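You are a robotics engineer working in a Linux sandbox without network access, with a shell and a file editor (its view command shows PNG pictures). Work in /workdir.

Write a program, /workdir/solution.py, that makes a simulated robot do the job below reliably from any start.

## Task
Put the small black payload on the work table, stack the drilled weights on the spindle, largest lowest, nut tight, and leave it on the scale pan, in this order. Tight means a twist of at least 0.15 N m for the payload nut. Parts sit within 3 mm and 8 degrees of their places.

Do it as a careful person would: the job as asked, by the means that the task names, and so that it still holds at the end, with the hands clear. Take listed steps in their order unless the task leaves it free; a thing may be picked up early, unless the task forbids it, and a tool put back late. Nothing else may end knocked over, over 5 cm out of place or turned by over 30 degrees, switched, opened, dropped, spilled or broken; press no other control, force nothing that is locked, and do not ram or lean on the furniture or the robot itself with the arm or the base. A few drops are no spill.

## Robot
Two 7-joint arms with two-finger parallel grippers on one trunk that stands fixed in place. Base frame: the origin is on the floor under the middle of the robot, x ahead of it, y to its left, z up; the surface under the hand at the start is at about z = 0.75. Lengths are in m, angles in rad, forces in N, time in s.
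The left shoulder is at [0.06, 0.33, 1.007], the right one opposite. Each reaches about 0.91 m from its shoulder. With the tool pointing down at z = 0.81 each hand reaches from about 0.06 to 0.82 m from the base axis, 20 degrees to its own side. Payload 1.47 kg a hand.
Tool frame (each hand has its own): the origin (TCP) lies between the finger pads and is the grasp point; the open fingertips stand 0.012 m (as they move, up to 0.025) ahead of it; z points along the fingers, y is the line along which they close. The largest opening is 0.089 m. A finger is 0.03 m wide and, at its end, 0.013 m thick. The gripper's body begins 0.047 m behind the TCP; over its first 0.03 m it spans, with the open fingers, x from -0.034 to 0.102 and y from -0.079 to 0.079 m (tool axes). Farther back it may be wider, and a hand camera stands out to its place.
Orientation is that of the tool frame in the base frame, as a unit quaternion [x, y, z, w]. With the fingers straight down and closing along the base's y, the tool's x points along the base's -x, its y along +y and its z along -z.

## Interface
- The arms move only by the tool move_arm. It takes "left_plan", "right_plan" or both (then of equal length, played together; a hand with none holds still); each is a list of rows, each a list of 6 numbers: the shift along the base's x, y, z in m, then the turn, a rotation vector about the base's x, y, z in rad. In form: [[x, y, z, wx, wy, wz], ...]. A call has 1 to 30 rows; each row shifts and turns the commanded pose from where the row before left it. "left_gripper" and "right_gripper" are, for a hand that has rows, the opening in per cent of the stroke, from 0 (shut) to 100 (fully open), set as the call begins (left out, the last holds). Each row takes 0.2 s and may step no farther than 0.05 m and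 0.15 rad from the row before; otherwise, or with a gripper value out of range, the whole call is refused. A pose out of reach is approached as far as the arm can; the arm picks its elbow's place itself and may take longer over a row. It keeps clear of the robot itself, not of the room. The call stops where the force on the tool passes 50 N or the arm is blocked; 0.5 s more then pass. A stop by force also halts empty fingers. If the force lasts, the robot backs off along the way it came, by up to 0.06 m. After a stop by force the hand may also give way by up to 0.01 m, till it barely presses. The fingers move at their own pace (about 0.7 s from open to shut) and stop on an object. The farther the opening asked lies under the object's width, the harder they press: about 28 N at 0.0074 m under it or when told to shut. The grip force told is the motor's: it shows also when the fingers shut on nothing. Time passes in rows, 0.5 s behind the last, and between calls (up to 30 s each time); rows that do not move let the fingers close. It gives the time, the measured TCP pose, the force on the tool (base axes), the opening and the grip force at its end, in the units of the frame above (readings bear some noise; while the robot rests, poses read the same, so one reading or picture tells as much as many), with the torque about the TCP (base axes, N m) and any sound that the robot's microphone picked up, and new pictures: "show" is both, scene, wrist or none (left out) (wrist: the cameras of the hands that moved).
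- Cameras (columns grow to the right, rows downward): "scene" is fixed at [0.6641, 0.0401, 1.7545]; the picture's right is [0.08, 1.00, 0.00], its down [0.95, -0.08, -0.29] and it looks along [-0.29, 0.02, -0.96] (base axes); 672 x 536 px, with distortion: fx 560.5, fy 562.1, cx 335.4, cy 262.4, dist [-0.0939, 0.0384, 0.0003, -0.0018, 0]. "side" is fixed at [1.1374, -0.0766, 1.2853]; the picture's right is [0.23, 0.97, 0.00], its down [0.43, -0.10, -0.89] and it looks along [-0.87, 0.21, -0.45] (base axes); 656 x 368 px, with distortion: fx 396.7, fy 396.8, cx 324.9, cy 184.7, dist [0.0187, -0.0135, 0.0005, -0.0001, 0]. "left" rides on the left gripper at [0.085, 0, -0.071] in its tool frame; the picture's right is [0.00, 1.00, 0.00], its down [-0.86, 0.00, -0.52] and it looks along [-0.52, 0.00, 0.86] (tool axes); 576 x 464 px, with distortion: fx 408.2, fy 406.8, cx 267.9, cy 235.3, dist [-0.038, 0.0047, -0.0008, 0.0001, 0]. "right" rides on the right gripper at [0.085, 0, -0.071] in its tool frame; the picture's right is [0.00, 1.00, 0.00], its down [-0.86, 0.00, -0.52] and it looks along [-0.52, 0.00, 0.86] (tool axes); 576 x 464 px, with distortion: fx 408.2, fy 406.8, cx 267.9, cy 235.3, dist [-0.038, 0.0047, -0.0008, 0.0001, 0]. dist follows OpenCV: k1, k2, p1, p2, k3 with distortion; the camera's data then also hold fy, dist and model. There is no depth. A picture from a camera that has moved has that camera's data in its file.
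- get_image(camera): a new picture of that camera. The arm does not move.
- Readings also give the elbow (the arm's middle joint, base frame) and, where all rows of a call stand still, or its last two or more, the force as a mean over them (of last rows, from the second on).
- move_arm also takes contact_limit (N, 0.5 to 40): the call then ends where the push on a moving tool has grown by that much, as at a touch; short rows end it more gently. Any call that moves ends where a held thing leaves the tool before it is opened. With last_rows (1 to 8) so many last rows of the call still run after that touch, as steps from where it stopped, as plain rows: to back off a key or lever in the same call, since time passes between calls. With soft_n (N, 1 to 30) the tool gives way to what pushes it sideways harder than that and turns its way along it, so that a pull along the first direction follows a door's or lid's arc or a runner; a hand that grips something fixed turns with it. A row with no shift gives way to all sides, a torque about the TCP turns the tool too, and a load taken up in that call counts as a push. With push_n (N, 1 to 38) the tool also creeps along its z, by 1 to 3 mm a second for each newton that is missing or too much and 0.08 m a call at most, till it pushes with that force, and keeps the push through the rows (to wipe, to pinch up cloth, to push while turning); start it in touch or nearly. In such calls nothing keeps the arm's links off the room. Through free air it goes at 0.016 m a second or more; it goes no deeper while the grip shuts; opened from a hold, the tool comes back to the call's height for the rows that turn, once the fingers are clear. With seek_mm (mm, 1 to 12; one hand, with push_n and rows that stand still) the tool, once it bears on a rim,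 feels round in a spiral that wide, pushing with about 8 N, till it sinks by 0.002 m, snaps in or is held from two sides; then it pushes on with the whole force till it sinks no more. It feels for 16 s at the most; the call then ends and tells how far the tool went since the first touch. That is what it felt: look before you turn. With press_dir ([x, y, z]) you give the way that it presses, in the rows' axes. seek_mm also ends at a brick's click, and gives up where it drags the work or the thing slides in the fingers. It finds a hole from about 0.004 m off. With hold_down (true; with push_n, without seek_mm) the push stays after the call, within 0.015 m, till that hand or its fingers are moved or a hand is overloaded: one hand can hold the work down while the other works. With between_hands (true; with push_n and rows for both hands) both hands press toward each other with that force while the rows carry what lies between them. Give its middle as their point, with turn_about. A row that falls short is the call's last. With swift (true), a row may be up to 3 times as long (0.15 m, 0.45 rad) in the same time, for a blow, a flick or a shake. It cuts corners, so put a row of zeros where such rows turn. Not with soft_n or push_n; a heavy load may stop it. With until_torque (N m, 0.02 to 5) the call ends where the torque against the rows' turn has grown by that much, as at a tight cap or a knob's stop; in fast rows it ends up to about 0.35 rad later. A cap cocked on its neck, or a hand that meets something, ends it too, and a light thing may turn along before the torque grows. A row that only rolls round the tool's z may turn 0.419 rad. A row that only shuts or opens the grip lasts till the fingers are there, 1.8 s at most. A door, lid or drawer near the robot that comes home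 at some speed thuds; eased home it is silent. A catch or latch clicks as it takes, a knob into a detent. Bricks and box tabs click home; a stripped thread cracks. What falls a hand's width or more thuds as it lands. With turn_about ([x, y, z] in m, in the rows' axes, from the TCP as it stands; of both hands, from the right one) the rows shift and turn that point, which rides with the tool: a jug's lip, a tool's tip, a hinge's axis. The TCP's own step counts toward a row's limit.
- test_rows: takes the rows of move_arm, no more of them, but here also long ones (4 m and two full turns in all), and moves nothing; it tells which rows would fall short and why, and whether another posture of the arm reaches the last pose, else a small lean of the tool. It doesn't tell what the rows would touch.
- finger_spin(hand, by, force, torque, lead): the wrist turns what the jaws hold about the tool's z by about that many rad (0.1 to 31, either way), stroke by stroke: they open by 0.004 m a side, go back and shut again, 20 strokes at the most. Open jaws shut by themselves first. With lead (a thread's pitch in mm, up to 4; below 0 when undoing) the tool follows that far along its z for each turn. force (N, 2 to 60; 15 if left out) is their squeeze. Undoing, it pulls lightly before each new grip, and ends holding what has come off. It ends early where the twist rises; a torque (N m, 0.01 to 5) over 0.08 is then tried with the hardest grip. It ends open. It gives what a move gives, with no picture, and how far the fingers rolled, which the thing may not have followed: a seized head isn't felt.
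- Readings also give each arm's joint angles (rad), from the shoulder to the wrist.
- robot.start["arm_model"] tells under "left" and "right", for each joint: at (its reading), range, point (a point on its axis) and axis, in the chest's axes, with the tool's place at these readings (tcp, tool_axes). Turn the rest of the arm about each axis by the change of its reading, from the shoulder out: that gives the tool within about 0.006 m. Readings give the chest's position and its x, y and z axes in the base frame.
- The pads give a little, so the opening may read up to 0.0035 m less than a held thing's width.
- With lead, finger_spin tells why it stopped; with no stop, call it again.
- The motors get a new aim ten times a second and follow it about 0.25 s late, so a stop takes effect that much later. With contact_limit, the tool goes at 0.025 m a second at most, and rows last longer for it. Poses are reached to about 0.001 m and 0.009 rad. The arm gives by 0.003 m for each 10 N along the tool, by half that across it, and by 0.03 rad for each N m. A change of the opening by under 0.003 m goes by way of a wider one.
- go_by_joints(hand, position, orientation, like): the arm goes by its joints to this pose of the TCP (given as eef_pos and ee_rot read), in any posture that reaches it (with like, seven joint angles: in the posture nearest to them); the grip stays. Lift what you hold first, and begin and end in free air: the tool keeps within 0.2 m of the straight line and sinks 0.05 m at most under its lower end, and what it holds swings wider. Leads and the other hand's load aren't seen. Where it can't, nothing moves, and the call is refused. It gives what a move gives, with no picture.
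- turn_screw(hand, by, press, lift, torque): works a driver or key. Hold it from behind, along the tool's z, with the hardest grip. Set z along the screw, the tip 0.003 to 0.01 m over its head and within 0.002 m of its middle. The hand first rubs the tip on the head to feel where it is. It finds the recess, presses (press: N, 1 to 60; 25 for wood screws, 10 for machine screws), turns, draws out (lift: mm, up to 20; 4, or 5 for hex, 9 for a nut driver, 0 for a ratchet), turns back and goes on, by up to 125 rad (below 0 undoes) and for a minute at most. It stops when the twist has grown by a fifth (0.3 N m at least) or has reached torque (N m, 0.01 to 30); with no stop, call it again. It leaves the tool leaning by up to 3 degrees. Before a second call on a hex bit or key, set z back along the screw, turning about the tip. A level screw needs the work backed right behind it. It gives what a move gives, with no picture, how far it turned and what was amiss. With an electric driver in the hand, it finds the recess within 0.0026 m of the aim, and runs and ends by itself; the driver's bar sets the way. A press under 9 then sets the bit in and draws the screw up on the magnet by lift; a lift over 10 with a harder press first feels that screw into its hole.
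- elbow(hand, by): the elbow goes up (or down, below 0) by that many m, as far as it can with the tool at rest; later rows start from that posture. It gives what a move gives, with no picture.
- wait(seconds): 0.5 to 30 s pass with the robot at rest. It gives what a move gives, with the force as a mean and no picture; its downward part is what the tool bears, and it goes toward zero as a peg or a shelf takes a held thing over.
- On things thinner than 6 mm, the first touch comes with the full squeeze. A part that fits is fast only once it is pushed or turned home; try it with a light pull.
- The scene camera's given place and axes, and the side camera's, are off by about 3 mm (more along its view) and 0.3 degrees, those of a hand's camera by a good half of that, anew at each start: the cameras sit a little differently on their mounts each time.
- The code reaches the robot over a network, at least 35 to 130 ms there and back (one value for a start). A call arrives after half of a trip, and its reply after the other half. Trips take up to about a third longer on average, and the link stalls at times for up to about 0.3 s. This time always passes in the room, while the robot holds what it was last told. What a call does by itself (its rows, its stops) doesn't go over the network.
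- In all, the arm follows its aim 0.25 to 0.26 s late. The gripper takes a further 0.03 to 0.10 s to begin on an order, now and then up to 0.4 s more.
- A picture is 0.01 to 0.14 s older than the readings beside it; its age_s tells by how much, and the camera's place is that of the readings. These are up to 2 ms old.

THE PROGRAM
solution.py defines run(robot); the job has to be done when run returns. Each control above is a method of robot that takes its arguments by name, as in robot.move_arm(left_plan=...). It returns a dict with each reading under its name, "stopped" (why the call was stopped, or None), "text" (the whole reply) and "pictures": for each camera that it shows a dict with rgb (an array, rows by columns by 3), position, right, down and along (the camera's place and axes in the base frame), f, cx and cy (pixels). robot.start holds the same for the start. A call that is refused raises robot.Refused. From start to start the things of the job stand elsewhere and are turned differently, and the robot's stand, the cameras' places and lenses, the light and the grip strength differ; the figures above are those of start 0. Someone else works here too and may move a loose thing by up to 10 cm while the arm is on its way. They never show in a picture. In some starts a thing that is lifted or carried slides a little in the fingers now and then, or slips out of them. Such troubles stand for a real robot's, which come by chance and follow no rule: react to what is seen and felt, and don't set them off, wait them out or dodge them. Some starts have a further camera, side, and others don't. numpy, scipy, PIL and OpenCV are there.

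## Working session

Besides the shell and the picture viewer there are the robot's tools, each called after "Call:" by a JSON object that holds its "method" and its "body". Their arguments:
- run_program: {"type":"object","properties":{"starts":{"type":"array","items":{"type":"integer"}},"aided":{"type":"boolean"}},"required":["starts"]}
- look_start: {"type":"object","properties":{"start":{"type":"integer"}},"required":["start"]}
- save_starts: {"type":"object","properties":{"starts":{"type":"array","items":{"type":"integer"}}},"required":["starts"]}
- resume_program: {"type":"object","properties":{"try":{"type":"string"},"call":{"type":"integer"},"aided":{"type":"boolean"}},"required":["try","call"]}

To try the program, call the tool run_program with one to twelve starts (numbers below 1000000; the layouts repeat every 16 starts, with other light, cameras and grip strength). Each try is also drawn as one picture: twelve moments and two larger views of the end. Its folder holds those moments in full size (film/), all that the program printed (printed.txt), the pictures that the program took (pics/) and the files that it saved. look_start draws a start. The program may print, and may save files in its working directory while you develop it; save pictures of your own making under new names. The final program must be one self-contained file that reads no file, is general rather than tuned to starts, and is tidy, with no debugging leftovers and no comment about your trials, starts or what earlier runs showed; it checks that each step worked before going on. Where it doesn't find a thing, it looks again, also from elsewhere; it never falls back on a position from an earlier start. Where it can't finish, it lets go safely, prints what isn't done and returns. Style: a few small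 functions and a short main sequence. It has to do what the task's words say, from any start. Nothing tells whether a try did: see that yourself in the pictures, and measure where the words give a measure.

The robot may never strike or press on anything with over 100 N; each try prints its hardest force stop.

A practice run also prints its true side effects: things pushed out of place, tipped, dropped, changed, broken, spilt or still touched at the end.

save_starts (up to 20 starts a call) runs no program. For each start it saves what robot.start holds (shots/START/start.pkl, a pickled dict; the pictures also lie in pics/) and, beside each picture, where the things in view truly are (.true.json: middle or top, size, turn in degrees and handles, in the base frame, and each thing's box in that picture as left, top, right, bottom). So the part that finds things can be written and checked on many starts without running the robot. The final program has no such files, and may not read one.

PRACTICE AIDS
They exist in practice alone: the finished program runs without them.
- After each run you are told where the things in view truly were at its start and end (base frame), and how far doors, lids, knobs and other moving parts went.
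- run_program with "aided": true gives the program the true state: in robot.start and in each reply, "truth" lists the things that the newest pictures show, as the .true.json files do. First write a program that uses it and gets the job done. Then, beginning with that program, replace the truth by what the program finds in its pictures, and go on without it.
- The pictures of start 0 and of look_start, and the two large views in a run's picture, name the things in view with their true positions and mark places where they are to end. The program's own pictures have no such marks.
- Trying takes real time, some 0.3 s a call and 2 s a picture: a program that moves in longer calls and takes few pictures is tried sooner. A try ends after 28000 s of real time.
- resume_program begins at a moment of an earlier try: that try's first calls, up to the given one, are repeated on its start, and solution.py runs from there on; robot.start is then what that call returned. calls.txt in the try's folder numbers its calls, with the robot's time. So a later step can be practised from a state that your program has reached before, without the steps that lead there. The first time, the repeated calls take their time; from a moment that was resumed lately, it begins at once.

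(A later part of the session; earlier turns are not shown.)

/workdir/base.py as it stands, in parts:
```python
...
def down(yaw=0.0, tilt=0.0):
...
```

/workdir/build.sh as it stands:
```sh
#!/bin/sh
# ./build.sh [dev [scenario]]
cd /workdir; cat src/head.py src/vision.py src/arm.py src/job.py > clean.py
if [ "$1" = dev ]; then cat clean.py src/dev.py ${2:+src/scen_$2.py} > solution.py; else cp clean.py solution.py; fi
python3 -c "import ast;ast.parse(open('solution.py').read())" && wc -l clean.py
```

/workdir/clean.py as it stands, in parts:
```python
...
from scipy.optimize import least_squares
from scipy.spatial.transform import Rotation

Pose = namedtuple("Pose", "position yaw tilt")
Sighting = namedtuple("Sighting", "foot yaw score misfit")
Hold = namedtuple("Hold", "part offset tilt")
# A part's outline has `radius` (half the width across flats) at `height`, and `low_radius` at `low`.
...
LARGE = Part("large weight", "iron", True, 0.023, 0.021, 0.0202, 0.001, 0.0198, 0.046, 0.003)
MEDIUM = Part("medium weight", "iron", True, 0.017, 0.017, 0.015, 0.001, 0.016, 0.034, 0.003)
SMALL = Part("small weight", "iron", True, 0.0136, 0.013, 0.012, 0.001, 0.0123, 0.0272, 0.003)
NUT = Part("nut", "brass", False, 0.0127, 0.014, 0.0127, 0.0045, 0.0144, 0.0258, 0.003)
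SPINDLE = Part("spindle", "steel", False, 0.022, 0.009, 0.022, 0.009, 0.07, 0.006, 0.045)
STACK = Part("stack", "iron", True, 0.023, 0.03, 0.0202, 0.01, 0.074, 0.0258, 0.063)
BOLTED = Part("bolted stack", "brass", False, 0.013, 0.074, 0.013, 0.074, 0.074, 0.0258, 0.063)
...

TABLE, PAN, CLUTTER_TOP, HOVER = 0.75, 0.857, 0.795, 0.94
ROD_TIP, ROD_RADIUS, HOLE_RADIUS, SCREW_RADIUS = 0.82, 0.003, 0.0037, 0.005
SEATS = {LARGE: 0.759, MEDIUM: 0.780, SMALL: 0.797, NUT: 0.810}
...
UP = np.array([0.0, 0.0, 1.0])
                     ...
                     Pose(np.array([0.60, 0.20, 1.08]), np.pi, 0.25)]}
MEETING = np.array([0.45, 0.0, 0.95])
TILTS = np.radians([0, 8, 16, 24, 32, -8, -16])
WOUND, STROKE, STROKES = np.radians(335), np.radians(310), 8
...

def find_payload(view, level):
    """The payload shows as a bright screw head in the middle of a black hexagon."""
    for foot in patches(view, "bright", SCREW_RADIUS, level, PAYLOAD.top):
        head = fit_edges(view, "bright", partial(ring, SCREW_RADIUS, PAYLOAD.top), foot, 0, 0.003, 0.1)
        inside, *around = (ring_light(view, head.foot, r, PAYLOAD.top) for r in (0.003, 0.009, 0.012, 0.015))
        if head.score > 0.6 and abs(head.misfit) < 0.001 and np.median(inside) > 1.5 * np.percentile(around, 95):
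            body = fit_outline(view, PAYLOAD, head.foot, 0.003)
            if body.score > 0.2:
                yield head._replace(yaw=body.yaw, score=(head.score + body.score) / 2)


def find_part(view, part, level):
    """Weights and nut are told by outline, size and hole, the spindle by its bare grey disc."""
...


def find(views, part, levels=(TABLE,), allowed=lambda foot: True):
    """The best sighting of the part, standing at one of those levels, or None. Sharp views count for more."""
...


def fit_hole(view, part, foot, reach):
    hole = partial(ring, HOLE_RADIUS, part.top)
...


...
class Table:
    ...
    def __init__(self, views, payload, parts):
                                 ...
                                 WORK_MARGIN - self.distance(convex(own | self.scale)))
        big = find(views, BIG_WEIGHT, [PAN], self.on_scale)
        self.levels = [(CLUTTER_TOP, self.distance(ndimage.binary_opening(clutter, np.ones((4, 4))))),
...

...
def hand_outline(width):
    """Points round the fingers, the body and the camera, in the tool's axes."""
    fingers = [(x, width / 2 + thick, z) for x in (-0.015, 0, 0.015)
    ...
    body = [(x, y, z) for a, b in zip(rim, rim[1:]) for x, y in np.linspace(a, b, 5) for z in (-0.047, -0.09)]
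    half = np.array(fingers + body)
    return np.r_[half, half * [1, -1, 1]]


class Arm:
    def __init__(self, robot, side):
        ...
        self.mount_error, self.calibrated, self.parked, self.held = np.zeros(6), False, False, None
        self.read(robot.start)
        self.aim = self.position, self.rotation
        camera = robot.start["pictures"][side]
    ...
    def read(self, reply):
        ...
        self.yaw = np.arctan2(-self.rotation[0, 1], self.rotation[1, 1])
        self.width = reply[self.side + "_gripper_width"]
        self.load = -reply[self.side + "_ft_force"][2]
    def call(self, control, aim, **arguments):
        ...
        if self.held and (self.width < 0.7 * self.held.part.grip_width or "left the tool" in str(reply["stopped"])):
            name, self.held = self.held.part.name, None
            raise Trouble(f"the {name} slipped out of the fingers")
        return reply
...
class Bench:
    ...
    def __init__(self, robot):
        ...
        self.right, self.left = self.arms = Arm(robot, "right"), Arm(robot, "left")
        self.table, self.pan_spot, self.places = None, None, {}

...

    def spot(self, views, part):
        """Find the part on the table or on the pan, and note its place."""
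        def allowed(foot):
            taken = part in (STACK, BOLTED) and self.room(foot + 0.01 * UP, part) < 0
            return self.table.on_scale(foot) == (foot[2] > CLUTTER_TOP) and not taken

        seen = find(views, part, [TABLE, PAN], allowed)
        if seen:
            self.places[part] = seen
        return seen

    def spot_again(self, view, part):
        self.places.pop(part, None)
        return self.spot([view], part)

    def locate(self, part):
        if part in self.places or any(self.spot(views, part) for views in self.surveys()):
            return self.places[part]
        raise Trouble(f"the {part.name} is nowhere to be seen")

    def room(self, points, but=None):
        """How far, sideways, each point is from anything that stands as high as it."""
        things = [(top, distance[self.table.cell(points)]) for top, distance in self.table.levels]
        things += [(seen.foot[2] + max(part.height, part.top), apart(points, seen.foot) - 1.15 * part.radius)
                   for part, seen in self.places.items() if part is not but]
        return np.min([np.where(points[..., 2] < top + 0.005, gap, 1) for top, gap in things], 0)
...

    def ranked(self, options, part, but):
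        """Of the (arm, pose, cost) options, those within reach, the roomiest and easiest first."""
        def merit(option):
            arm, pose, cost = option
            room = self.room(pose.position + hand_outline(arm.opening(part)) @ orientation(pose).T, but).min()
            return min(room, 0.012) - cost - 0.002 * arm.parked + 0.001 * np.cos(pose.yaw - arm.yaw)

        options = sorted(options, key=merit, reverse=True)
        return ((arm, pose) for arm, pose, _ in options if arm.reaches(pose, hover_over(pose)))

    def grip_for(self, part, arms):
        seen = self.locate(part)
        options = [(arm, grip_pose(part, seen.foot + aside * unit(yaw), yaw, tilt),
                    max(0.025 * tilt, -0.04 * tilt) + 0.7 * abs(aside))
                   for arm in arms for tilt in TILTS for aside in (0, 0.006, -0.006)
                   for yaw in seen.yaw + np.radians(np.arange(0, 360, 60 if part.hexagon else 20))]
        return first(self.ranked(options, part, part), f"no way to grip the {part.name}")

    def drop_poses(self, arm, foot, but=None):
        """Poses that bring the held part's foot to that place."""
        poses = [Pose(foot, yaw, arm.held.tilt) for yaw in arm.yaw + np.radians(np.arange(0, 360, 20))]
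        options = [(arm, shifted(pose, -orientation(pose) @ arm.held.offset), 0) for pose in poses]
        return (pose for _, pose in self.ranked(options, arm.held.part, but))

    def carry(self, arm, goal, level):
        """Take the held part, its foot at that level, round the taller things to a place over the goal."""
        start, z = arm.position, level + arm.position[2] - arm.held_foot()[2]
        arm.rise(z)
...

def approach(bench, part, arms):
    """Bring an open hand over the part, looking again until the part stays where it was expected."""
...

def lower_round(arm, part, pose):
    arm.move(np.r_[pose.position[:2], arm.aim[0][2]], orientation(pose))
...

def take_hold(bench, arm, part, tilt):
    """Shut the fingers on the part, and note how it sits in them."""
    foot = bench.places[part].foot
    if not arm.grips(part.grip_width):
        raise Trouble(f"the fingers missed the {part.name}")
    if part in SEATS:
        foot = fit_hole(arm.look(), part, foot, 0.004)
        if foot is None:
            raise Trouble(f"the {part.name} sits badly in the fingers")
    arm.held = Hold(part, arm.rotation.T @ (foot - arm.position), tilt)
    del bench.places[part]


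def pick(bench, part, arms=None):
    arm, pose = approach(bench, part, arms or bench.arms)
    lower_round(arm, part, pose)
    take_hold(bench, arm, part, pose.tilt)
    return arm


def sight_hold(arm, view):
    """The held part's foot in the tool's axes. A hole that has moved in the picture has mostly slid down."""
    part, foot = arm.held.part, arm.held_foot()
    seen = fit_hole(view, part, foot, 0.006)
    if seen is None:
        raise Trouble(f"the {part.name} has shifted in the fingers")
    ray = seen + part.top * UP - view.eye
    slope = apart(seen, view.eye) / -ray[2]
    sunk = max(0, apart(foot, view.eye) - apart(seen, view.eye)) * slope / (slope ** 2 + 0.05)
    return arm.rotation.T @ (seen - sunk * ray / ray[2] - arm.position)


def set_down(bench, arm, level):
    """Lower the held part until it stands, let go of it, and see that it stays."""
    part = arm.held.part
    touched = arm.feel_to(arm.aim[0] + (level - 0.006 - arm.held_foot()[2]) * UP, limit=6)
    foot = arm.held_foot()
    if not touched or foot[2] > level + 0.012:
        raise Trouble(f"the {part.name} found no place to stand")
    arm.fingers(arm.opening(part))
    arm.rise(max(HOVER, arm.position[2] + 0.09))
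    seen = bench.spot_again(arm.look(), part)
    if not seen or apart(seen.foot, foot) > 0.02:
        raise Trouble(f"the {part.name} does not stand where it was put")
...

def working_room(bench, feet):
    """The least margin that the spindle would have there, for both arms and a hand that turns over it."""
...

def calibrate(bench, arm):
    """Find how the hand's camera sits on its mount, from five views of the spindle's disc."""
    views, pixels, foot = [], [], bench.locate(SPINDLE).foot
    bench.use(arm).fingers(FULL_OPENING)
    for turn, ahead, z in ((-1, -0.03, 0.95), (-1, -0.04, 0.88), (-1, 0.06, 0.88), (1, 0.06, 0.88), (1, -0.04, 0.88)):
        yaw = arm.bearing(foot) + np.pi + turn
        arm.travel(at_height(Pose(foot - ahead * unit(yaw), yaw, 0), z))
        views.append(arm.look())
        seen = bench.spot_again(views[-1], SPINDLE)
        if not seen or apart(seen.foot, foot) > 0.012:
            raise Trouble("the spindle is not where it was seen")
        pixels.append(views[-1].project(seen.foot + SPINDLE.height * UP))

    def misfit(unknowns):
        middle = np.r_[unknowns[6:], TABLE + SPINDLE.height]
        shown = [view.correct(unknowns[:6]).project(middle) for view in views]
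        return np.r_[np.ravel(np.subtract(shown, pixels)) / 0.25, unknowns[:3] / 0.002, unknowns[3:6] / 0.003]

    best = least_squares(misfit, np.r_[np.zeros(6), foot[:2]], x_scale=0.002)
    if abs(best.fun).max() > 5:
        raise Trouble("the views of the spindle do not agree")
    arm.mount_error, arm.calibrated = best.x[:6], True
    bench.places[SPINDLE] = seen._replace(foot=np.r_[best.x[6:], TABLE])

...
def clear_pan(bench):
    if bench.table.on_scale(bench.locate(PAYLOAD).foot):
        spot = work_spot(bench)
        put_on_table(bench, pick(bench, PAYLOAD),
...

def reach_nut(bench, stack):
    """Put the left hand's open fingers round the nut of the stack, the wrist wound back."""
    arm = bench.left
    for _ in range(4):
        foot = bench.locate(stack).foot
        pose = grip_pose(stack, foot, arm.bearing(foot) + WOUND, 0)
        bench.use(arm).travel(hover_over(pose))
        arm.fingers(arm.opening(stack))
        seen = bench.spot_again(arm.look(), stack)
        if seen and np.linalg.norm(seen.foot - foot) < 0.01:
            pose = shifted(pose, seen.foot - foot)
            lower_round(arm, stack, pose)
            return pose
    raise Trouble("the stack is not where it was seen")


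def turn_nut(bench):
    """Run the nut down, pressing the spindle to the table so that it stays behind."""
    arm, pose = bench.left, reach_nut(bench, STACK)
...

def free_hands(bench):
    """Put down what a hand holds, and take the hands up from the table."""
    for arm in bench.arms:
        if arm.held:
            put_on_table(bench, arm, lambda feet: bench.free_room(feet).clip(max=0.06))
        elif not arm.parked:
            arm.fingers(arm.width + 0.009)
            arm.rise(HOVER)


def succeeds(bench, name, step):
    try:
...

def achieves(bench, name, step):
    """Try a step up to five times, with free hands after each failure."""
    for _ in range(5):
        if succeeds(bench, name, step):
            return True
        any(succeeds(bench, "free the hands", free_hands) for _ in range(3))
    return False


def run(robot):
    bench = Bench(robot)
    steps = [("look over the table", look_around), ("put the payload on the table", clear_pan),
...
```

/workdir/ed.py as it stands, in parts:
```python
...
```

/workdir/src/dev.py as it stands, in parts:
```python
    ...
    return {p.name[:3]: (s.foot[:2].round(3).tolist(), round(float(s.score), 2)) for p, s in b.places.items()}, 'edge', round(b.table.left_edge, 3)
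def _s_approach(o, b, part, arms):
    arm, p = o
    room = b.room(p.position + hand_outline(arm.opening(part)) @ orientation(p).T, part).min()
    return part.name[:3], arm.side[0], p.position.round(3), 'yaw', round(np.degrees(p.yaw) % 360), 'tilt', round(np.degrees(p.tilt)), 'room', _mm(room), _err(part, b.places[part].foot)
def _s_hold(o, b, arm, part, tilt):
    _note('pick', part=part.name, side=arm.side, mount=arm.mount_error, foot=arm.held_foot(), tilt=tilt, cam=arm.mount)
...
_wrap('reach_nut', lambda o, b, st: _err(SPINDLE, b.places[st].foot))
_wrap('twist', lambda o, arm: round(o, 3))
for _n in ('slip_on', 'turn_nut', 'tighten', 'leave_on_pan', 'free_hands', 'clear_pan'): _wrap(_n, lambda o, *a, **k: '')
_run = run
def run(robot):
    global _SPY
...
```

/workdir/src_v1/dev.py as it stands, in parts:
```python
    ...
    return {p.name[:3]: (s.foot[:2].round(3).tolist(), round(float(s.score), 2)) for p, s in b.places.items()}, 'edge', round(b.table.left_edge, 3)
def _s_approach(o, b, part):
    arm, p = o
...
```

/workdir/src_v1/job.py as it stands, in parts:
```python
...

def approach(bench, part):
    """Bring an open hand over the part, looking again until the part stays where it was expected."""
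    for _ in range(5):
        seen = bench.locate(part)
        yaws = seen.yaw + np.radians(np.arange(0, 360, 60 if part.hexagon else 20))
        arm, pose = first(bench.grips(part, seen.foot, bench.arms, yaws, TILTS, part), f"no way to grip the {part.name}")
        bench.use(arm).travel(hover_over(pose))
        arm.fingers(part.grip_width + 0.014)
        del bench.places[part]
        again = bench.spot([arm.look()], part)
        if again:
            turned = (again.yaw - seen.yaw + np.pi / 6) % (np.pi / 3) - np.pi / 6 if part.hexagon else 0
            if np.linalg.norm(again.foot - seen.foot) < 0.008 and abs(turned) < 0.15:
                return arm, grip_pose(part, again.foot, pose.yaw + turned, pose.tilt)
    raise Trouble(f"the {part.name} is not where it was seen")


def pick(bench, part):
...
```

View /workdir/viz/a.png

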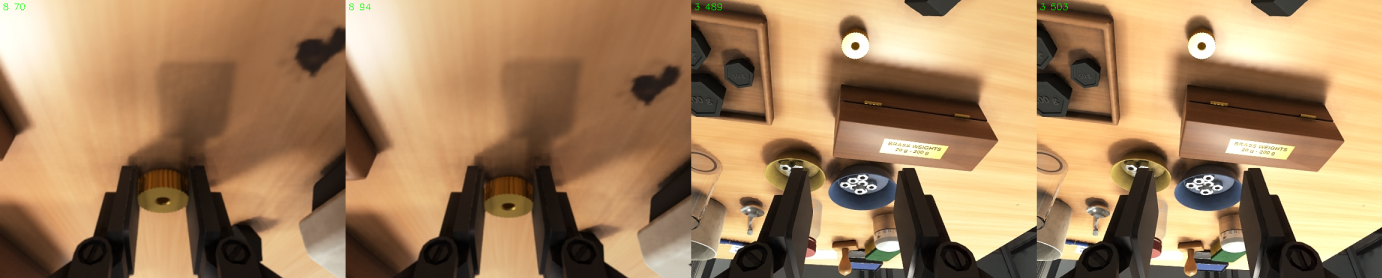

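View /workdir/viz/b.png

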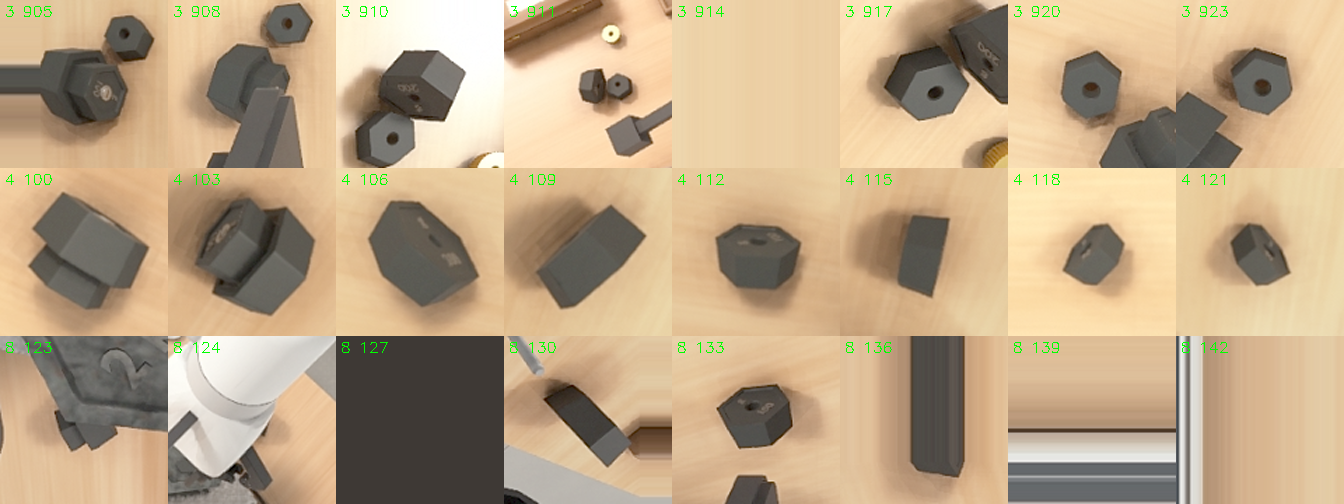

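```bash
cd /workdir
python3 - <<'E'
from ed import *
sub(H,'Sighting = namedtuple("Sighting", "foot yaw score misfit")','Sighting = namedtuple("Sighting", "foot yaw score misfit lean", defaults=[0.0])')
sub(H,'from scipy.spatial.transform','from scipy.spatial import ConvexHull\nfrom scipy.spatial.transform')
sub(H,'''
TABLE, PAN,''','''THIRD_RINGS = {PAYLOAD: [(0.017, 0.036)], NUT: [(0.007, 0.0)]}

TABLE, PAN,''')
sub(V,'def find(views','''def corners(part, lean):
    """The corners of a part that leans over toward +x by that angle, from the table under its base's middle."""
    out = unit(np.radians(np.arange(30, 390, 60))) / np.cos(np.pi / 6) if part.hexagon else unit(np.arange(24) * np.pi / 12)
    rings = [(part.low_radius, part.low), (part.radius, part.height)] + THIRD_RINGS.get(part, [])
    points = Rotation.from_euler("y", lean).apply(np.concatenate([r * out + h * UP for r, h in rings]))
    return points - points[:, 2].min() * UP


def silhouette(view, shape, foot, yaw):
    """Points round the silhouette of a convex shape, and their outward directions."""
    rays = foot + shape @ cv2.Rodrigues(yaw * UP)[0].T - view.eye
    flat = view.eye + rays * rays[:, 2].mean() / rays[:, 2:]
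    rim = flat[ConvexHull(flat[:, :2]).vertices]
    sides = np.roll(rim, -1, 0) - rim
    lengths = np.linalg.norm(sides, axis=1)
    along = (np.arange(72) + 0.5) / 72 * lengths.sum()
    side = np.searchsorted(lengths.cumsum(), along)
    ahead = sides[side] / lengths[side, None]
    return rim[side] + ahead * (along - (lengths.cumsum() - lengths)[side])[:, None], np.cross(ahead, UP)


def find_fallen(view, part, level):
    """The part on its side or upside down."""
    on_side = np.pi / 2 - np.arctan2(part.radius - part.low_radius, part.height - part.low)
    for middle in patches(view, part.colour, part.radius, level, part.radius):
        for lean, turns in ((on_side, range(0, 360, 30)), (np.pi, [0, 20, 40])):
            shape = corners(part, lean)
            fits = [fit_edges(view, part.colour, partial(silhouette, view, shape), middle - shape[:, 0].mean() * unit(yaw),
                              yaw, 0.008, 0.08) for yaw in np.radians(turns)]
            yield max(fits, key=lambda seen: seen.score)._replace(lean=lean)


def find(views''')
E
./build.sh; cat > t_fall.py <<'E'
from lg import *
import clean as S, time
from holes import crop
from mont import mont
NM={'small black payload':S.PAYLOAD,'large drilled weight':S.LARGE,'medium drilled weight':S.MEDIUM,'small drilled weight':S.SMALL,'payload nut':S.NUT}
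def cases(run,first):
    C=calls(run); ks=[k for k in C if C[k].get('pics') and k>=first]; T={}
    for k in ks: T.update(C[k]['truth'])
    return C,ks,T
if __name__=='__main__':
  ims=[];lab=[]
  for run,first in (('017_start4',88),('017_start8',115),('017_start3',880)):
    C,ks,T=cases(run,first)
    for k in ks:
        p=pic(C[k]); v=S.View(p); out=[]
        for name,part in NM.items():
            c=np.array(T[name]['centre']); u,w=v.project(c)
            if name not in C[k]['truth'] or not(20<u<556 and 20<w<444) or T[name]['tilt']<5: continue
            t0=time.time(); F=list(S.find_fallen(v,part,S.TABLE))
            mid=lambda s:s.foot+S.corners(part,s.lean)[:,0].mean()*S.unit(np.array(s.yaw))
            near=[s for s in F if S.apart(mid(s),c)<.015]; far=[s for s in F if S.apart(mid(s),c)>=.015 and abs(s.misfit)<.0012]
            if not near: out.append(f'{part.name[:3]}:-'); continue
            up=S.fit_outline(v,part,np.r_[c[:2],S.TABLE],.006)
            sd=max([s for s in near if s.lean<2],key=lambda s:s.score,default=None); iv=max([s for s in near if s.lean>2],key=lambda s:s.score,default=None)
            f=lambda s:f'{s.score:.2f}' if s else '-'
            b=max(near,key=lambda s:s.score)
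            out.append(f"{part.name[:3]}{T[name]['tilt']}:s{f(sd)} i{f(iv)} u{f(up)} y{np.degrees(b.yaw)%360:.0f} m{b.misfit*1000:.1f} F{max([s.score for s in far],default=0):.2f}")
        print(run[9:],k,f'{v.eye[2]:.2f}',' | '.join(out))
E
python3 t_fall.py
```

```text
926 clean.py
4 89 1.15 sma83:s0.77 i0.50 u0.46 y313 m0.4 F0.53
4 91 1.14 lar82:s0.89 i0.50 u0.48 y242 m0.3 F0.46 | med83:s0.98 i0.53 u0.54 y278 m0.3 F0.46 | sma83:s0.95 i0.32 u0.38 y315 m0.1 F0.46
4 94 1.14 pay82:s0.74 i0.41 u0.49 y84 m-0.1 F0.42 | lar82:s0.90 i0.29 u0.30 y242 m0.1 F0.72 | med83:s0.73 i0.33 u0.45 y278 m-0.2 F0.48 | sma83:s0.94 i0.46 u0.46 y316 m-0.1 F0.47
4 96 1.17 pay82:s0.72 i0.33 u0.33 y84 m0.1 F0.42 | lar82:s0.86 i0.28 u0.23 y243 m-0.2 F0.44 | med83:s0.71 i0.35 u0.38 y278 m0.0 F0.50 | sma83:s0.88 i0.38 u0.33 y316 m0.1 F0.57
4 97 1.74 pay82:s0.62 i0.30 u0.31 y83 m-0.2 F0.56 | med83:s0.86 i0.52 u0.53 y278 m0.3 F0.71 | sma83:s0.96 i0.37 u0.38 y315 m-0.0 F0.59
4 100 1.02 pay82:s0.66 i0.29 u0.34 y84 m0.2 F0.33
4 103 1.02 pay82:s0.67 i0.42 u0.36 y84 m-0.0 F0.41 | lar82:s0.82 i0.32 u0.33 y243 m-0.3 F0.43 | med83:s0.41 i0.22 u0.30 y273 m-0.4 F0.37 | sma:-
4 106 1.02 pay82:s0.81 i0.48 u0.38 y85 m-0.1 F0.30 | lar82:s0.84 i0.26 u0.30 y242 m0.2 F0.73 | med83:s0.97 i0.44 u0.55 y279 m0.1 F0.38
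4 109 1.02 lar82:s0.72 i0.21 u0.18 y243 m-0.1 F0.44 | med83:s0.79 i0.35 u0.35 y278 m0.2 F0.45 | sma83:s0.87 i0.30 u0.36 y313 m0.1 F0.46
4 112 1.02 pay82:s0.56 i0.29 u0.32 y85 m-0.0 F0.58 | lar82:s0.89 i0.30 u0.35 y243 m-0.0 F0.46 | med83:s0.92 i0.34 u0.35 y278 m0.2 F0.44
4 115 1.02 med83:s0.75 i0.30 u0.29 y278 m0.0 F0.42 | sma83:s0.87 i0.31 u0.27 y316 m-0.0 F0.50
4 118 1.02 pay:- | lar82:s0.90 i0.53 u0.42 y242 m-0.2 F0.57 | med83:s0.87 i0.55 u0.42 y276 m-0.1 F0.66 | sma83:s0.94 i0.32 u0.42 y314 m0.0 F0.67
4 121 1.02 med83:s0.95 i0.43 u0.48 y278 m0.2 F0.47 | sma83:s0.93 i0.31 u0.34 y315 m0.0 F0.44
4 125 1.02 lar82:s0.92 i0.42 u0.44 y241 m0.5 F0.39 | med83:s- i0.36 u0.18 y326 m-0.8 F0.55 | sma83:s0.91 i0.62 u0.53 y317 m0.0 F0.44
4 128 1.02 sma83:s0.89 i0.40 u0.41 y315 m0.1 F0.43
8 116 1.15 pay82:s0.73 i0.44 u0.49 y115 m-0.0 F0.44 | lar82:s0.55 i0.23 u0.29 y162 m-0.3 F0.40 | med83:s0.97 i0.38 u0.37 y256 m-0.2 F0.68
8 118 1.14 lar82:s0.93 i0.25 u0.32 y162 m-0.3 F0.45 | med:-
8 121 1.14 sma83:s0.79 i0.39 u0.35 y256 m0.1 F0.47
8 123 1.17 pay82:s0.46 i0.32 u0.35 y115 m-0.1 F0.44 | lar82:s0.48 i- u0.32 y161 m-0.2 F0.40 | med83:s0.86 i0.52 u0.53 y258 m-0.1 F0.58 | sma83:s0.83 i0.48 u0.54 y255 m-0.1 F0.58
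8 124 1.77 pay:- | lar82:s0.97 i0.34 u0.39 y163 m-0.6 F0.58 | med83:s0.91 i0.48 u0.55 y258 m0.1 F0.81 | sma83:s0.86 i0.54 u0.64 y257 m0.2 F0.74
8 127 1.02 pay82:s0.67 i0.29 u0.35 y115 m0.0 F0.37
8 130 1.02 pay82:s0.64 i0.41 u0.33 y115 m0.1 F0.33 | lar:-
8 133 1.02 pay:- | lar82:s0.81 i0.22 u0.23 y161 m0.2 F0.42 | med83:s0.97 i0.43 u0.56 y256 m-0.1 F0.57
8 136 1.02 lar82:s0.87 i0.22 u0.22 y162 m-0.0 F0.37
8 139 1.02 pay:- | lar82:s0.90 i0.24 u0.26 y161 m-0.0 F0.36 | med83:s0.96 i0.37 u0.34 y257 m0.1 F0.46
8 142 1.02 lar82:s0.89 i0.34 u0.28 y161 m-0.3 F0.42 | med83:s0.83 i0.33 u0.27 y256 m0.1 F0.54
8 146 1.02 lar:- | med:- | sma83:s0.97 i0.36 u0.43 y256 m0.1 F0.44
8 149 1.02 
3 881 1.17 pay82:s0.57 i0.32 u0.35 y252 m0.4 F0.60 | lar82:s0.82 i- u0.45 y149 m-0.1 F0.49 | med180:s0.50 i0.43 u0.54 y96 m2.1 F0.48 | sma180:s0.46 i0.71 u0.61 y7 m0.3 F0.55
3 882 1.79 pay82:s0.61 i0.44 u0.44 y252 m-0.3 F0.64 | lar82:s0.82 i0.50 u0.48 y151 m-0.6 F0.67 | med180:s0.53 i0.74 u0.70 y343 m-0.1 F0.63 | sma180:s0.73 i0.73 u0.70 y2 m0.2 F0.59
3 885 0.98 
3 888 1.15 
3 890 1.14 pay82:s0.68 i0.47 u0.51 y253 m-0.1 F0.65 | lar82:s0.82 i0.39 u0.42 y148 m-0.0 F0.64 | med180:s0.46 i0.61 u0.49 y341 m0.2 F0.54 | sma180:s0.64 i0.82 u0.78 y7 m0.1 F0.59
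3 893 1.14 pay82:s0.65 i0.45 u0.47 y252 m0.1 F0.57 | lar82:s0.75 i0.26 u0.29 y148 m0.2 F0.71 | med180:s0.47 i0.42 u0.60 y16 m2.3 F0.47 | sma180:s0.61 i0.51 u0.46 y213 m2.4 F0.55
3 895 1.17 pay82:s0.57 i0.31 u0.35 y252 m0.4 F0.60 | lar82:s0.81 i0.25 u0.44 y149 m-0.1 F0.41 | med180:s0.44 i0.45 u0.56 y336 m-1.4 F0.46 | sma180:s0.49 i0.71 u0.60 y6 m0.2 F0.56
3 896 1.79 pay82:s0.60 i0.44 u0.44 y252 m-0.3 F0.67 | lar82:s0.83 i0.51 u0.49 y151 m-0.6 F0.67 | med180:s0.53 i0.74 u0.70 y343 m-0.1 F0.63 | sma180:s0.73 i0.73 u0.69 y203 m4.6 F0.59
3 899 0.99 
3 903 1.15 
3 905 1.14 pay82:s0.77 i0.52 u0.49 y253 m-0.1 F0.66 | lar82:s0.82 i0.38 u0.43 y149 m-0.1 F0.48 | med180:s0.47 i0.65 u0.52 y40 m0.2 F0.56 | sma180:s0.61 i0.82 u0.78 y7 m0.1 F0.61
3 908 1.14 pay82:s0.64 i0.46 u0.45 y252 m0.3 F0.57 | lar82:s0.77 i0.25 u0.29 y148 m0.2 F0.65 | med180:s0.46 i0.59 u0.59 y41 m0.4 F0.55 | sma180:s0.64 i0.51 u0.56 y213 m2.5 F0.59
3 910 1.17 pay82:s0.59 i0.33 u0.32 y252 m0.4 F0.59 | lar82:s0.79 i0.29 u0.41 y149 m-0.2 F0.48 | med180:s0.45 i0.43 u0.53 y92 m1.7 F0.46 | sma180:s0.48 i0.68 u0.58 y7 m0.3 F0.62
3 911 1.79 pay82:s0.60 i0.44 u0.43 y252 m-0.3 F0.65 | lar82:s0.83 i0.51 u0.48 y151 m-0.6 F0.63 | med180:s0.53 i0.74 u0.70 y344 m-0.1 F0.70 | sma180:s0.73 i0.72 u0.68 y203 m4.6 F0.58
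3 914 1.02 pay82:s0.76 i0.48 u0.44 y252 m0.4 F0.42 | sma180:s0.38 i0.71 u0.60 y6 m0.3 F0.45
3 917 1.02 pay82:s0.61 i0.30 u0.29 y252 m0.3 F0.32 | lar:- | med180:s0.42 i0.58 u0.61 y343 m0.4 F0.60 | sma180:s0.34 i0.75 u0.49 y6 m0.2 F0.47
3 920 1.02 pay82:s0.76 i0.42 u0.39 y252 m0.4 F0.28 | sma180:s0.35 i0.70 u0.58 y6 m0.3 F0.48
3 923 1.02 pay82:s0.63 i0.30 u0.29 y252 m0.5 F0.27 | lar:- | med180:s0.47 i0.25 u0.56 y6 m0.4 F0.63 | sma180:s0.43 i0.78 u0.73 y6 m0.2 F0.49
3 927 1.02 pay:- | lar82:s0.26 i- u0.22 y331 m0.6 F0.41 | med180:s0.37 i0.71 u0.46 y41 m0.3 F0.42
3 930 1.02 
```

```bash
cd /workdir; cat > /tmp/a.py <<'E'
import sys; sys.path.insert(0,'/workdir')
from t_fall import *
from functools import partial
C,ks,T=cases('017_start3',880); ims=[];lab=[]
for k,name in ((914,'small drilled weight'),(917,'small drilled weight'),(920,'small drilled weight'),(923,'small drilled weight'),(917,'medium drilled weight'),(927,'medium drilled weight')):
    part=NM[name]; p=pic(C[k]); v=S.View(p); c=np.r_[T[name]['centre'][:2],S.TABLE]
    sh=S.corners(part,np.pi); s=max([S.fit_edges(v,'iron',partial(S.silhouette,v,sh),c,y,.006,.08) for y in np.radians([0,20,40])],key=lambda s:s.score)
    up=S.fit_outline(v,part,c,.006)
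    h=S.fit_edges(v,'dark',partial(S.ring,S.HOLE_RADIUS,part.height),s.foot,0,.004,.04)
    print(k,round(s.score,2),round(up.score,2),((s.foot-c)*1000).round(1),((up.foot-c)*1000).round(1),((h.foot-c)*1000).round(1),round(h.score,2))
    ims.append(crop(v,p['rgb'],c+[0,0,.008],[(S.silhouette(v,sh,s.foot,s.yaw)[0],(0,255,0)),(S.outline(v,part,up.foot,up.yaw)[0][::2],(255,0,0))],42,4)); lab.append(k)
mont(ims,'viz/a.png',3,1,lab)
E
python3 /tmp/a.py
```

```text
914 0.72 0.6 [1.2 0.7 0. ] [ 0.6 -1.6  0. ] [1.4 0.  0. ] 0.77
917 0.75 0.49 [1.3 0.  0. ] [2.5 2.  0. ] [ 1.6 -0.1  0. ] 0.98
920 0.71 0.58 [0.6 1.1 0. ] [ 1.3 -1.2  0. ] [0.7 0.5 0. ] 0.93
923 0.78 0.73 [0.8 0.2 0. ] [2.6 1.4 0. ] [ 1.2 -0.   0. ] 0.97
917 0.74 0.61 [ 0.5 -1.8  0. ] [1.5 1.2 0. ] [ 0.6 -1.4  0. ] 0.99
927 0.71 0.46 [-1.6  3.   0. ] [-1.2  0.1  0. ] [-1.5  2.2  0. ] 0.95
```

View /workdir/viz/a.png

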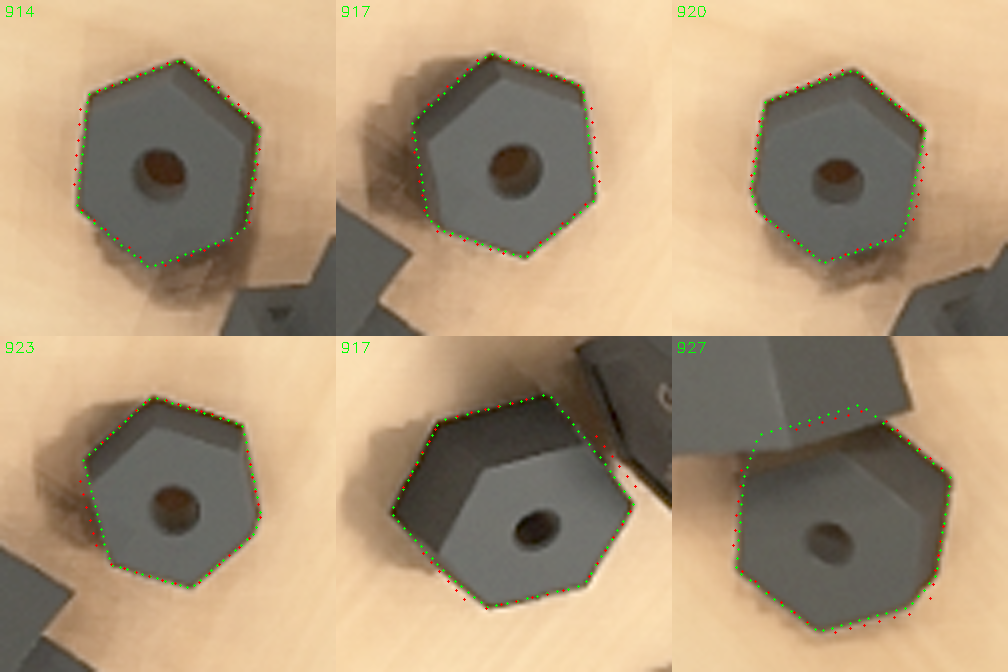

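```bash
cd /workdir; python3 - <<'E'
from ed import *
sub(H,'Hold = namedtuple("Hold", "part offset tilt")','Hold = namedtuple("Hold", "part offset tilt on_side", defaults=[False])')
sub(H,'TILTS = np.radians([0, 8, 16, 24, 32, -8, -16])','TILTS, LOW_TILTS, QUARTER_TURN = np.radians([0, 8, 16, 24, 32, -8, -16]), np.radians([-16, -22]), np.radians(80)')
between(V,'def find_fallen','def fit_hole','''def find_fallen(view, part, level):
    """The part on its side, with its top toward the yaw, or upside down."""
    on_side = np.pi / 2 - np.arctan2(part.radius - part.low_radius, part.height - part.low)
    for lean, yaws in ((on_side, np.radians(range(0, 360, 30))), (np.pi, np.radians([0, 20, 40]))):
        shape = corners(part, lean)
        ahead, _, up = shape.mean(0)
        for middle in patches(view, part.colour, part.radius, level, up):
            model = partial(silhouette, view, shape)
            fits = [fit_edges(view, part.colour, model, middle - ahead * unit(yaw), yaw, 0.008, 0.08) for yaw in yaws]
            seen = max(fits, key=lambda seen: seen.score)
            if seen.score > 0.55 and abs(seen.misfit) < 0.001:
                yield seen._replace(lean=lean)


def find(views, part, levels=(TABLE,), allowed=lambda seen: True, fallen=False):
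    """The best sighting of the part at one of those levels, or None. Sharp views count for more."""
    finders = [find_payload if part is PAYLOAD else find_upright] + [find_fallen] * fallen
    found = [(seen.score - 100 * view.pixel_size(seen.foot), seen) for view in views for level in levels
             for finder in finders for seen in finder(view, part, level) if allowed(seen)]
    return max(found, key=lambda pair: pair[0])[1] if found else None


''')
sub(V,'def find_payload(view, level):','def find_payload(view, part, level):')
sub(V,'level, PAYLOAD.top):','level, part.top):')
sub(V,'SCREW_RADIUS, PAYLOAD.top), foot','SCREW_RADIUS, part.top), foot')
sub(V,'head.foot, r, PAYLOAD.top)','head.foot, r, part.top)')
sub(V,'fit_outline(view, PAYLOAD, head.foot, 0.003)','fit_outline(view, part, head.foot, 0.003)')
sub(V,'score=(head.score + body.score) / 2)','score=head.score + body.score / 2)')
sub(V,'def find_part(','def find_upright(')
sub(V,'[PAN], self.on_scale)','[PAN], lambda seen: self.on_scale(seen.foot))')
sub(V,'''    out = unit(np.radians(np.arange(30, 390, 60))) / np.cos(np.pi / 6) if part.hexagon else unit(np.arange(24) * np.pi / 12)
''','''    count = 6 if part.hexagon else 24
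    out = unit((2 * np.arange(count) + 1) * np.pi / count) / np.cos(np.pi / count)
''')

sub(A,'''    half = np.array(fingers + body)
''','''    wrist = [(x, y, z) for x, y in ((-0.06, 0), (-0.042, 0.042), (0, 0.06)) for z in (-0.16, -0.22, -0.28)]
    half = np.array(fingers + body + wrist)
''')
sub(A,'''    """Points round the fingers, the body and the camera, in the tool's axes."""''','''    """Points round the fingers, the body, the camera and the wrist, in the tool's axes."""''')
sub(A,'''        self.read(robot.start)
        self.aim''','''        self.dropped = set()
        self.read(robot.start)
        self.aim''')
sub(A,'''            name, self.held = self.held.part.name, None
            raise Trouble(f"the {name} slipped out of the fingers")''','''            part, self.held = self.held.part, None
            self.dropped.add(part)
            raise Trouble(f"the {part.name} slipped out of the fingers")''')

between(J,'        self.table, self.pan_spot','    def use','''        self.table, self.pan_spot, self.places, self.missed, self.spoiled = None, None, {}, set(), []

''')
between(J,'    def spot(self','    def spot_again','''    def spot(self, views, part):
        """Find the part on the table or on the pan, and note its place. One that was lost may have fallen over."""
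        def allowed(seen):
            taken = (seen.lean or part in (STACK, BOLTED)) and self.room(seen.foot + 0.01 * UP, part) < -0.005
            return self.table.on_scale(seen.foot) == (seen.foot[2] > CLUTTER_TOP) and not taken

        lost = part in self.missed | self.left.dropped | self.right.dropped
        seen = find(views, part, [TABLE, PAN], allowed, lost and part in (PAYLOAD, *SEATS))
        if seen:
            self.places[part] = seen
        return seen

''')
between(J,'    def locate(self','    def room','''    def locate(self, part):
        for views in [] if part in self.places else self.surveys():
            if self.spot(views, part):
                break
            self.missed.add(part)
        if part not in self.places:
            raise Trouble(f"the {part.name} is nowhere to be seen")
        return self.places[part]

''')
between(J,'    def ranked(self','    def drop_poses','''    def ranked(self, options, part, but):
        """Of the (arm, pose, cost) options, those within reach: roomy, easy and not yet failed ones first."""
        def merit(option):
            arm, pose, cost = option
            room = self.room(pose.position + hand_outline(arm.opening(part)) @ orientation(pose).T, but).min()
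            failed = sum(apart(at, pose.position) < 0.04 and np.cos(yaw - pose.yaw) > 0.7 for at, yaw in self.spoiled)
            ease = 0.001 * np.cos(pose.yaw - arm.yaw) - 0.002 * arm.parked
            return min(room, 0.012) - cost + ease - 0.015 * failed / (failed + 1)

        options = sorted(options, key=merit, reverse=True)
        return ((arm, pose) for arm, pose, _ in options if arm.reaches(pose, hover_over(pose)))

    def grip_for(self, part):
        """The best arm and pose to grip the part, or to stand behind it if it lies on its side."""
        seen = self.locate(part)
        foot, target, step = seen.foot, part, 60 if part.hexagon else 20
        if 0 < seen.lean < 2:
            foot, step = foot + (part.top + 0.028) * unit(seen.yaw), 90
            target = part._replace(grip_width=0, grip_height=1.55 * part.radius)
        options = [(arm, grip_pose(target, foot + aside * unit(yaw), yaw, tilt),
                    max(0.025 * tilt, -0.04 * tilt) + 0.7 * abs(aside))
                   for arm in self.arms for tilt in (LOW_TILTS if seen.lean > 2 else TILTS)
                   for aside in (0, 0.006, -0.006) for yaw in seen.yaw + np.radians(np.arange(0, 360, step))]
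        return first(self.ranked(options, target, part), f"no way to get at the {part.name}")

''')
sub(J,'''    def carry(self, arm, goal, level):
        """Take the held part, its foot at that level, round the taller things to a place over the goal."""
''','''    def skim(self, arm, goal):
        """Feel the way toward the goal, as far as the held part can go close over what it stood on."""
        rim = arm.held_foot() + 1.15 * arm.held.part.radius * unit(np.arange(8) * np.pi / 4)
        points = np.r_[arm.position + hand_outline(arm.width) @ arm.rotation.T, rim]
        shifts = np.linspace(0, 1, 25)[:, None] * (goal.position - arm.position) * [1, 1, 0]
        ends = [np.zeros(3)]
        for lift in (0.015, 0.03, 0.045):
            ends += takewhile(lambda shift: self.room(points + shift).min() > 0.008
                              and arm.reaches(Pose(arm.position + shift, arm.yaw, arm.tilt)), shifts + lift * UP)
        end = arm.aim[0] + max(ends, key=lambda shift: np.hypot(*shift[:2]) - shift[2])
        arm.rise(end[2])
        arm.feel_to(end, limit=8, step=0.01)

    def carry(self, arm, goal, level):
        """Take the held part to a place over the goal: low at first, then at that level round the taller things."""
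        self.skim(arm, goal)
''')
sub(H,'from functools import partial\n','from functools import partial\nfrom itertools import takewhile\n')
sub(A,'''        self.width = reply''','''        self.tilt = np.arctan2(self.rotation[2, 0], -self.rotation[2, 2])
        self.width = reply''')
between(J,'def approach(','def lower_round','''def approach(bench, part):
    """Bring an open hand over the part, looking again until the part stays where it was expected."""
    looked = None
    for _ in range(7):
        arm, pose = bench.grip_for(part)
        if arm is looked and apart(pose.position, arm.position) < 0.012 and np.cos(pose.yaw - arm.yaw) > 0.98:
            return arm, pose
        bench.use(arm).travel(hover_over(pose))
        arm.fingers(arm.opening(part))
        view = arm.look()
        looked = arm if bench.spot_again(view, part) else bench.spoiled.append((arm.position, arm.yaw))
        for other in SEATS.keys() & bench.places.keys() - {part}:
            bench.spot([view], other)
    raise Trouble(f"the {part.name} is not where it was seen")


''')
between(J,'def take_hold(','def sight_hold','''def take_hold(bench, arm, part, tilt):
    """Shut the fingers on the part, and note how it sits in them."""
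    foot = bench.places[part].foot
    if not arm.grips(part.grip_width):
        raise Trouble(f"the fingers missed the {part.name}")
    if part in SEATS and not bench.places[part].lean:
        foot = fit_hole(arm.look(), part, foot, 0.004)
        if foot is None:
            raise Trouble(f"the {part.name} sits badly in the fingers")
    arm.held = Hold(part, arm.rotation.T @ (foot - arm.position), tilt)
    del bench.places[part]


def tip_upright(bench, arm, part, pose):
    """Push a lying part over on to its base, with shut fingers that follow the upper edge of its top."""
    back, height = -unit(bench.places[part].yaw), 1.55 * part.radius
    arm.fingers(0)
    lower_round(arm, part, pose)
    arc = part.top * back + (np.hypot(part.top, height) - height) * UP
    for shift in (0.015 * back, arc, 0.008 * back):
        arm.feel_to(arm.aim[0] + shift, limit=8, step=0.003)
    arm.rise(HOVER)
    bench.spot_again(arm.look(), part)


def lay_on_side(bench, arm, part, pose):
    """Give a part that is upside down a quarter turn."""
    lower_round(arm, part, pose)
    take_hold(bench, arm, part, pose.tilt)
    turned = pose._replace(tilt=pose.tilt + QUARTER_TURN)
    middle = arm.held.offset + part.height / 2 * UP @ arm.rotation
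    arm.held = Hold(part, middle - 1.15 * part.radius * UP @ orientation(turned), turned.tilt, on_side=True)
    put_aside(bench, arm)


def pick(bench, part):
    """Grip the part, after setting it upright if it has fallen over."""
    for _ in range(6):
        arm, pose = approach(bench, part)
        lean = bench.places[part].lean
        if not lean:
            lower_round(arm, part, pose)
            take_hold(bench, arm, part, pose.tilt)
            return arm
        (lay_on_side if lean > 2 else tip_upright)(bench, arm, part, pose)
    raise Trouble(f"the {part.name} will not stand upright")


''')
sub(J,'''    part = arm.held.part
    touched''','''    part, on_side = arm.held.part, arm.held.on_side
    touched''')
sub(J,'if not seen or apart(seen.foot, foot) > 0.02:','if not on_side and (not seen or seen.lean or apart(seen.foot, foot) > 0.02):')
sub(J,'''def working_room(''','''def put_aside(bench, arm):
    put_on_table(bench, arm, lambda feet: bench.free_room(feet).clip(max=0.06))


def working_room(''')
sub(J,'''    if bench.table.on_scale(bench.locate(PAYLOAD).foot):
''','''    seen = bench.locate(PAYLOAD)
    if seen.lean or bench.table.on_scale(seen.foot):
''')
between(J,'def free_hands','def succeeds','''def free_hands(bench):
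    """Put down what a hand holds, and take the hands up from the table."""
    for arm in bench.arms:
        if arm.held:
            put_aside(bench, arm)
        elif not arm.parked:
            arm.fingers(arm.width + 0.009)
            arm.rise(HOVER)


''')
between(J,'def achieves','def run','''def achieves(bench, name, step):
    """Try a step several times, with free hands after each failure."""
    for _ in range(7):
        if succeeds(bench, name, step):
            return True
        bench.spoiled += [(arm.position, arm.yaw) for arm in bench.arms]
        any(succeeds(bench, "free the hands", free_hands) for _ in range(3))
    return False


''')
between(J,'def reach_nut','def turn_nut','''def reach_nut(bench, stack):
    """Put the left hand's open fingers round the nut of the stack, the wrist wound back."""
    arm = bench.left
    for turn in (0, -1.5, -3, 0, -4.5):
        foot = bench.locate(stack).foot
        pose = grip_pose(stack, foot, arm.bearing(foot) + WOUND, 0)
        bench.use(arm).travel(hover_over(pose._replace(yaw=pose.yaw + turn)))
        arm.fingers(arm.opening(stack))
        seen = bench.spot_again(arm.look(), stack)
        if seen and np.linalg.norm(seen.foot - foot) < 0.01:
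            pose = shifted(pose, seen.foot - foot)
            arm.travel(hover_over(pose))
            lower_round(arm, stack, pose)
            return pose
    raise Trouble("the stack is not where it was seen")


''')
between(J,'def calibrate','    def misfit','''def calibrate(bench, arm):
    """Find how the hand's camera sits on its mount, from views of the spindle's disc all round."""
    views, pixels, spindle = [], [], bench.locate(SPINDLE)
    foot = spindle.foot
    bench.use(arm).fingers(FULL_OPENING)
    for turn, ahead, z in CALIBRATION_VIEWS:
        yaw = arm.bearing(foot) + np.pi + turn
        arm.travel(at_height(Pose(foot - ahead * unit(yaw), yaw, 0), z))
        view = arm.look()
        seen = bench.spot_again(view, SPINDLE)
        if seen and apart(seen.foot, foot) > 0.012:
            raise Trouble("the spindle is not where it was seen")
        if seen:
            views.append(view)
            pixels.append(view.project(seen.foot + SPINDLE.height * UP))
        if len(views) == 5:
            break
    else:
        raise Trouble("the spindle cannot be made out")

''')
sub(J,'bench.places[SPINDLE] = seen._replace(','bench.places[SPINDLE] = spindle._replace(')
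sub(J,'''    views, pixels, spindle = [], [], bench.locate(SPINDLE)
    foot = spindle.foot
''','''    views, pixels, foot = [], [], bench.locate(SPINDLE).foot
''')
sub(J,'bench.places[SPINDLE] = spindle._replace(','bench.places[SPINDLE] = seen._replace(')
sub(H,'MEETING =','''CALIBRATION_VIEWS = [(-1, -0.03, 0.95), (-1, -0.04, 0.88), (-1, 0.06, 0.88), (1, 0.06, 0.88), (1, -0.04, 0.88),
                     (0, -0.03, 0.88), (0, 0.05, 0.88)]
MEETING =''')
sub(D,'def _s_approach(o, b, part, arms):','def _s_approach(o, b, part):')
sub(D,"_err(part, b.places[part].foot)\ndef _s_hold","_err(part, b.places[part].foot), 'lean', round(np.degrees(b.places[part].lean)), round(b.places[part].score, 2)\ndef _s_hold")
sub(D,"_wrap('twist'","_wrap('tip_upright', lambda o, b, arm, part, pose: (part in b.places and round(b.places[part].lean, 1), _err(part, b.places[part].foot) if part in b.places else _TRUTH[_NAMES[part.name]]))\n_wrap('lay_on_side', lambda o, b, arm, part, pose: (part in b.places and round(b.places[part].lean, 1), _TRUTH[_NAMES[part.name]]))\n_wrap('twist'")
sub(D,"_run = run\n","""_sk = Bench.skim
def _skim(b, arm, goal):
    p = arm.position; _sk(b, arm, goal); _say('   skim', round(1000 * apart(p, arm.position)), 'lift', round(1000 * (arm.position - p)[2]), 'left', round(1000 * apart(goal.position, arm.position)))
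Bench.skim = _skim
_run = run
""")
E
cat > src/scen_lay.py <<'E'


def _wrong_way(bench, part):
    seen = bench.places[part]
    bench.places[part] = seen._replace(foot=seen.foot + part.top * unit(seen.yaw), yaw=seen.yaw + np.pi)
    arm, pose = bench.grip_for(part)
    bench.use(arm).travel(hover_over(pose))
    tip_upright(bench, arm, part, pose)
def _lay(bench, part, invert):
    bench.missed.add(part)
    approach(bench, part)
    bench.places[part] = bench.places[part]._replace(lean=np.pi)
    arm, pose = bench.grip_for(part)
    bench.use(arm).travel(hover_over(pose)); arm.fingers(arm.opening(part))
    lay_on_side(bench, arm, part, pose)
    if invert and bench.locate(part).lean: _wrong_way(bench, part)
def _run(robot):
    bench = Bench(robot)
    look_around(bench)
    clear_pan(bench)
    k = int(bench.pan_spot[0] * 1000)
    for j, part in enumerate((PAYLOAD, LARGE, MEDIUM, SMALL, NUT)):
        _say('=====', part.name)
        if not succeeds(bench, 'lay ' + part.name, lambda b: _lay(b, part, True)): succeeds(bench, 'free', free_hands)
        for _ in range(2):
            if succeeds(bench, 'right ' + part.name, lambda b: set_down(b, pick(b, part), TABLE)): break
            succeeds(bench, 'free', free_hands)
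        _say('   end', _TRUTH[_NAMES[part.name]])
E
./build.sh dev lay; python3 -m pyflakes clean.py 2>/dev/null | head; python3 -c "
import clean as S, numpy as np
for t in (-.3,.5,1.1):
    R=S.orientation(S.Pose(0,1.,t)); print(np.arctan2(R[2,0],-R[2,2]), np.arctan2(-R[0,1],R[1,1]))"
```

```text
1004 clean.py
-0.2999999999999999 0.9999999999999999
0.4999999999999999 0.9999999999999999
1.0999999999999996 0.9999999999999999
```

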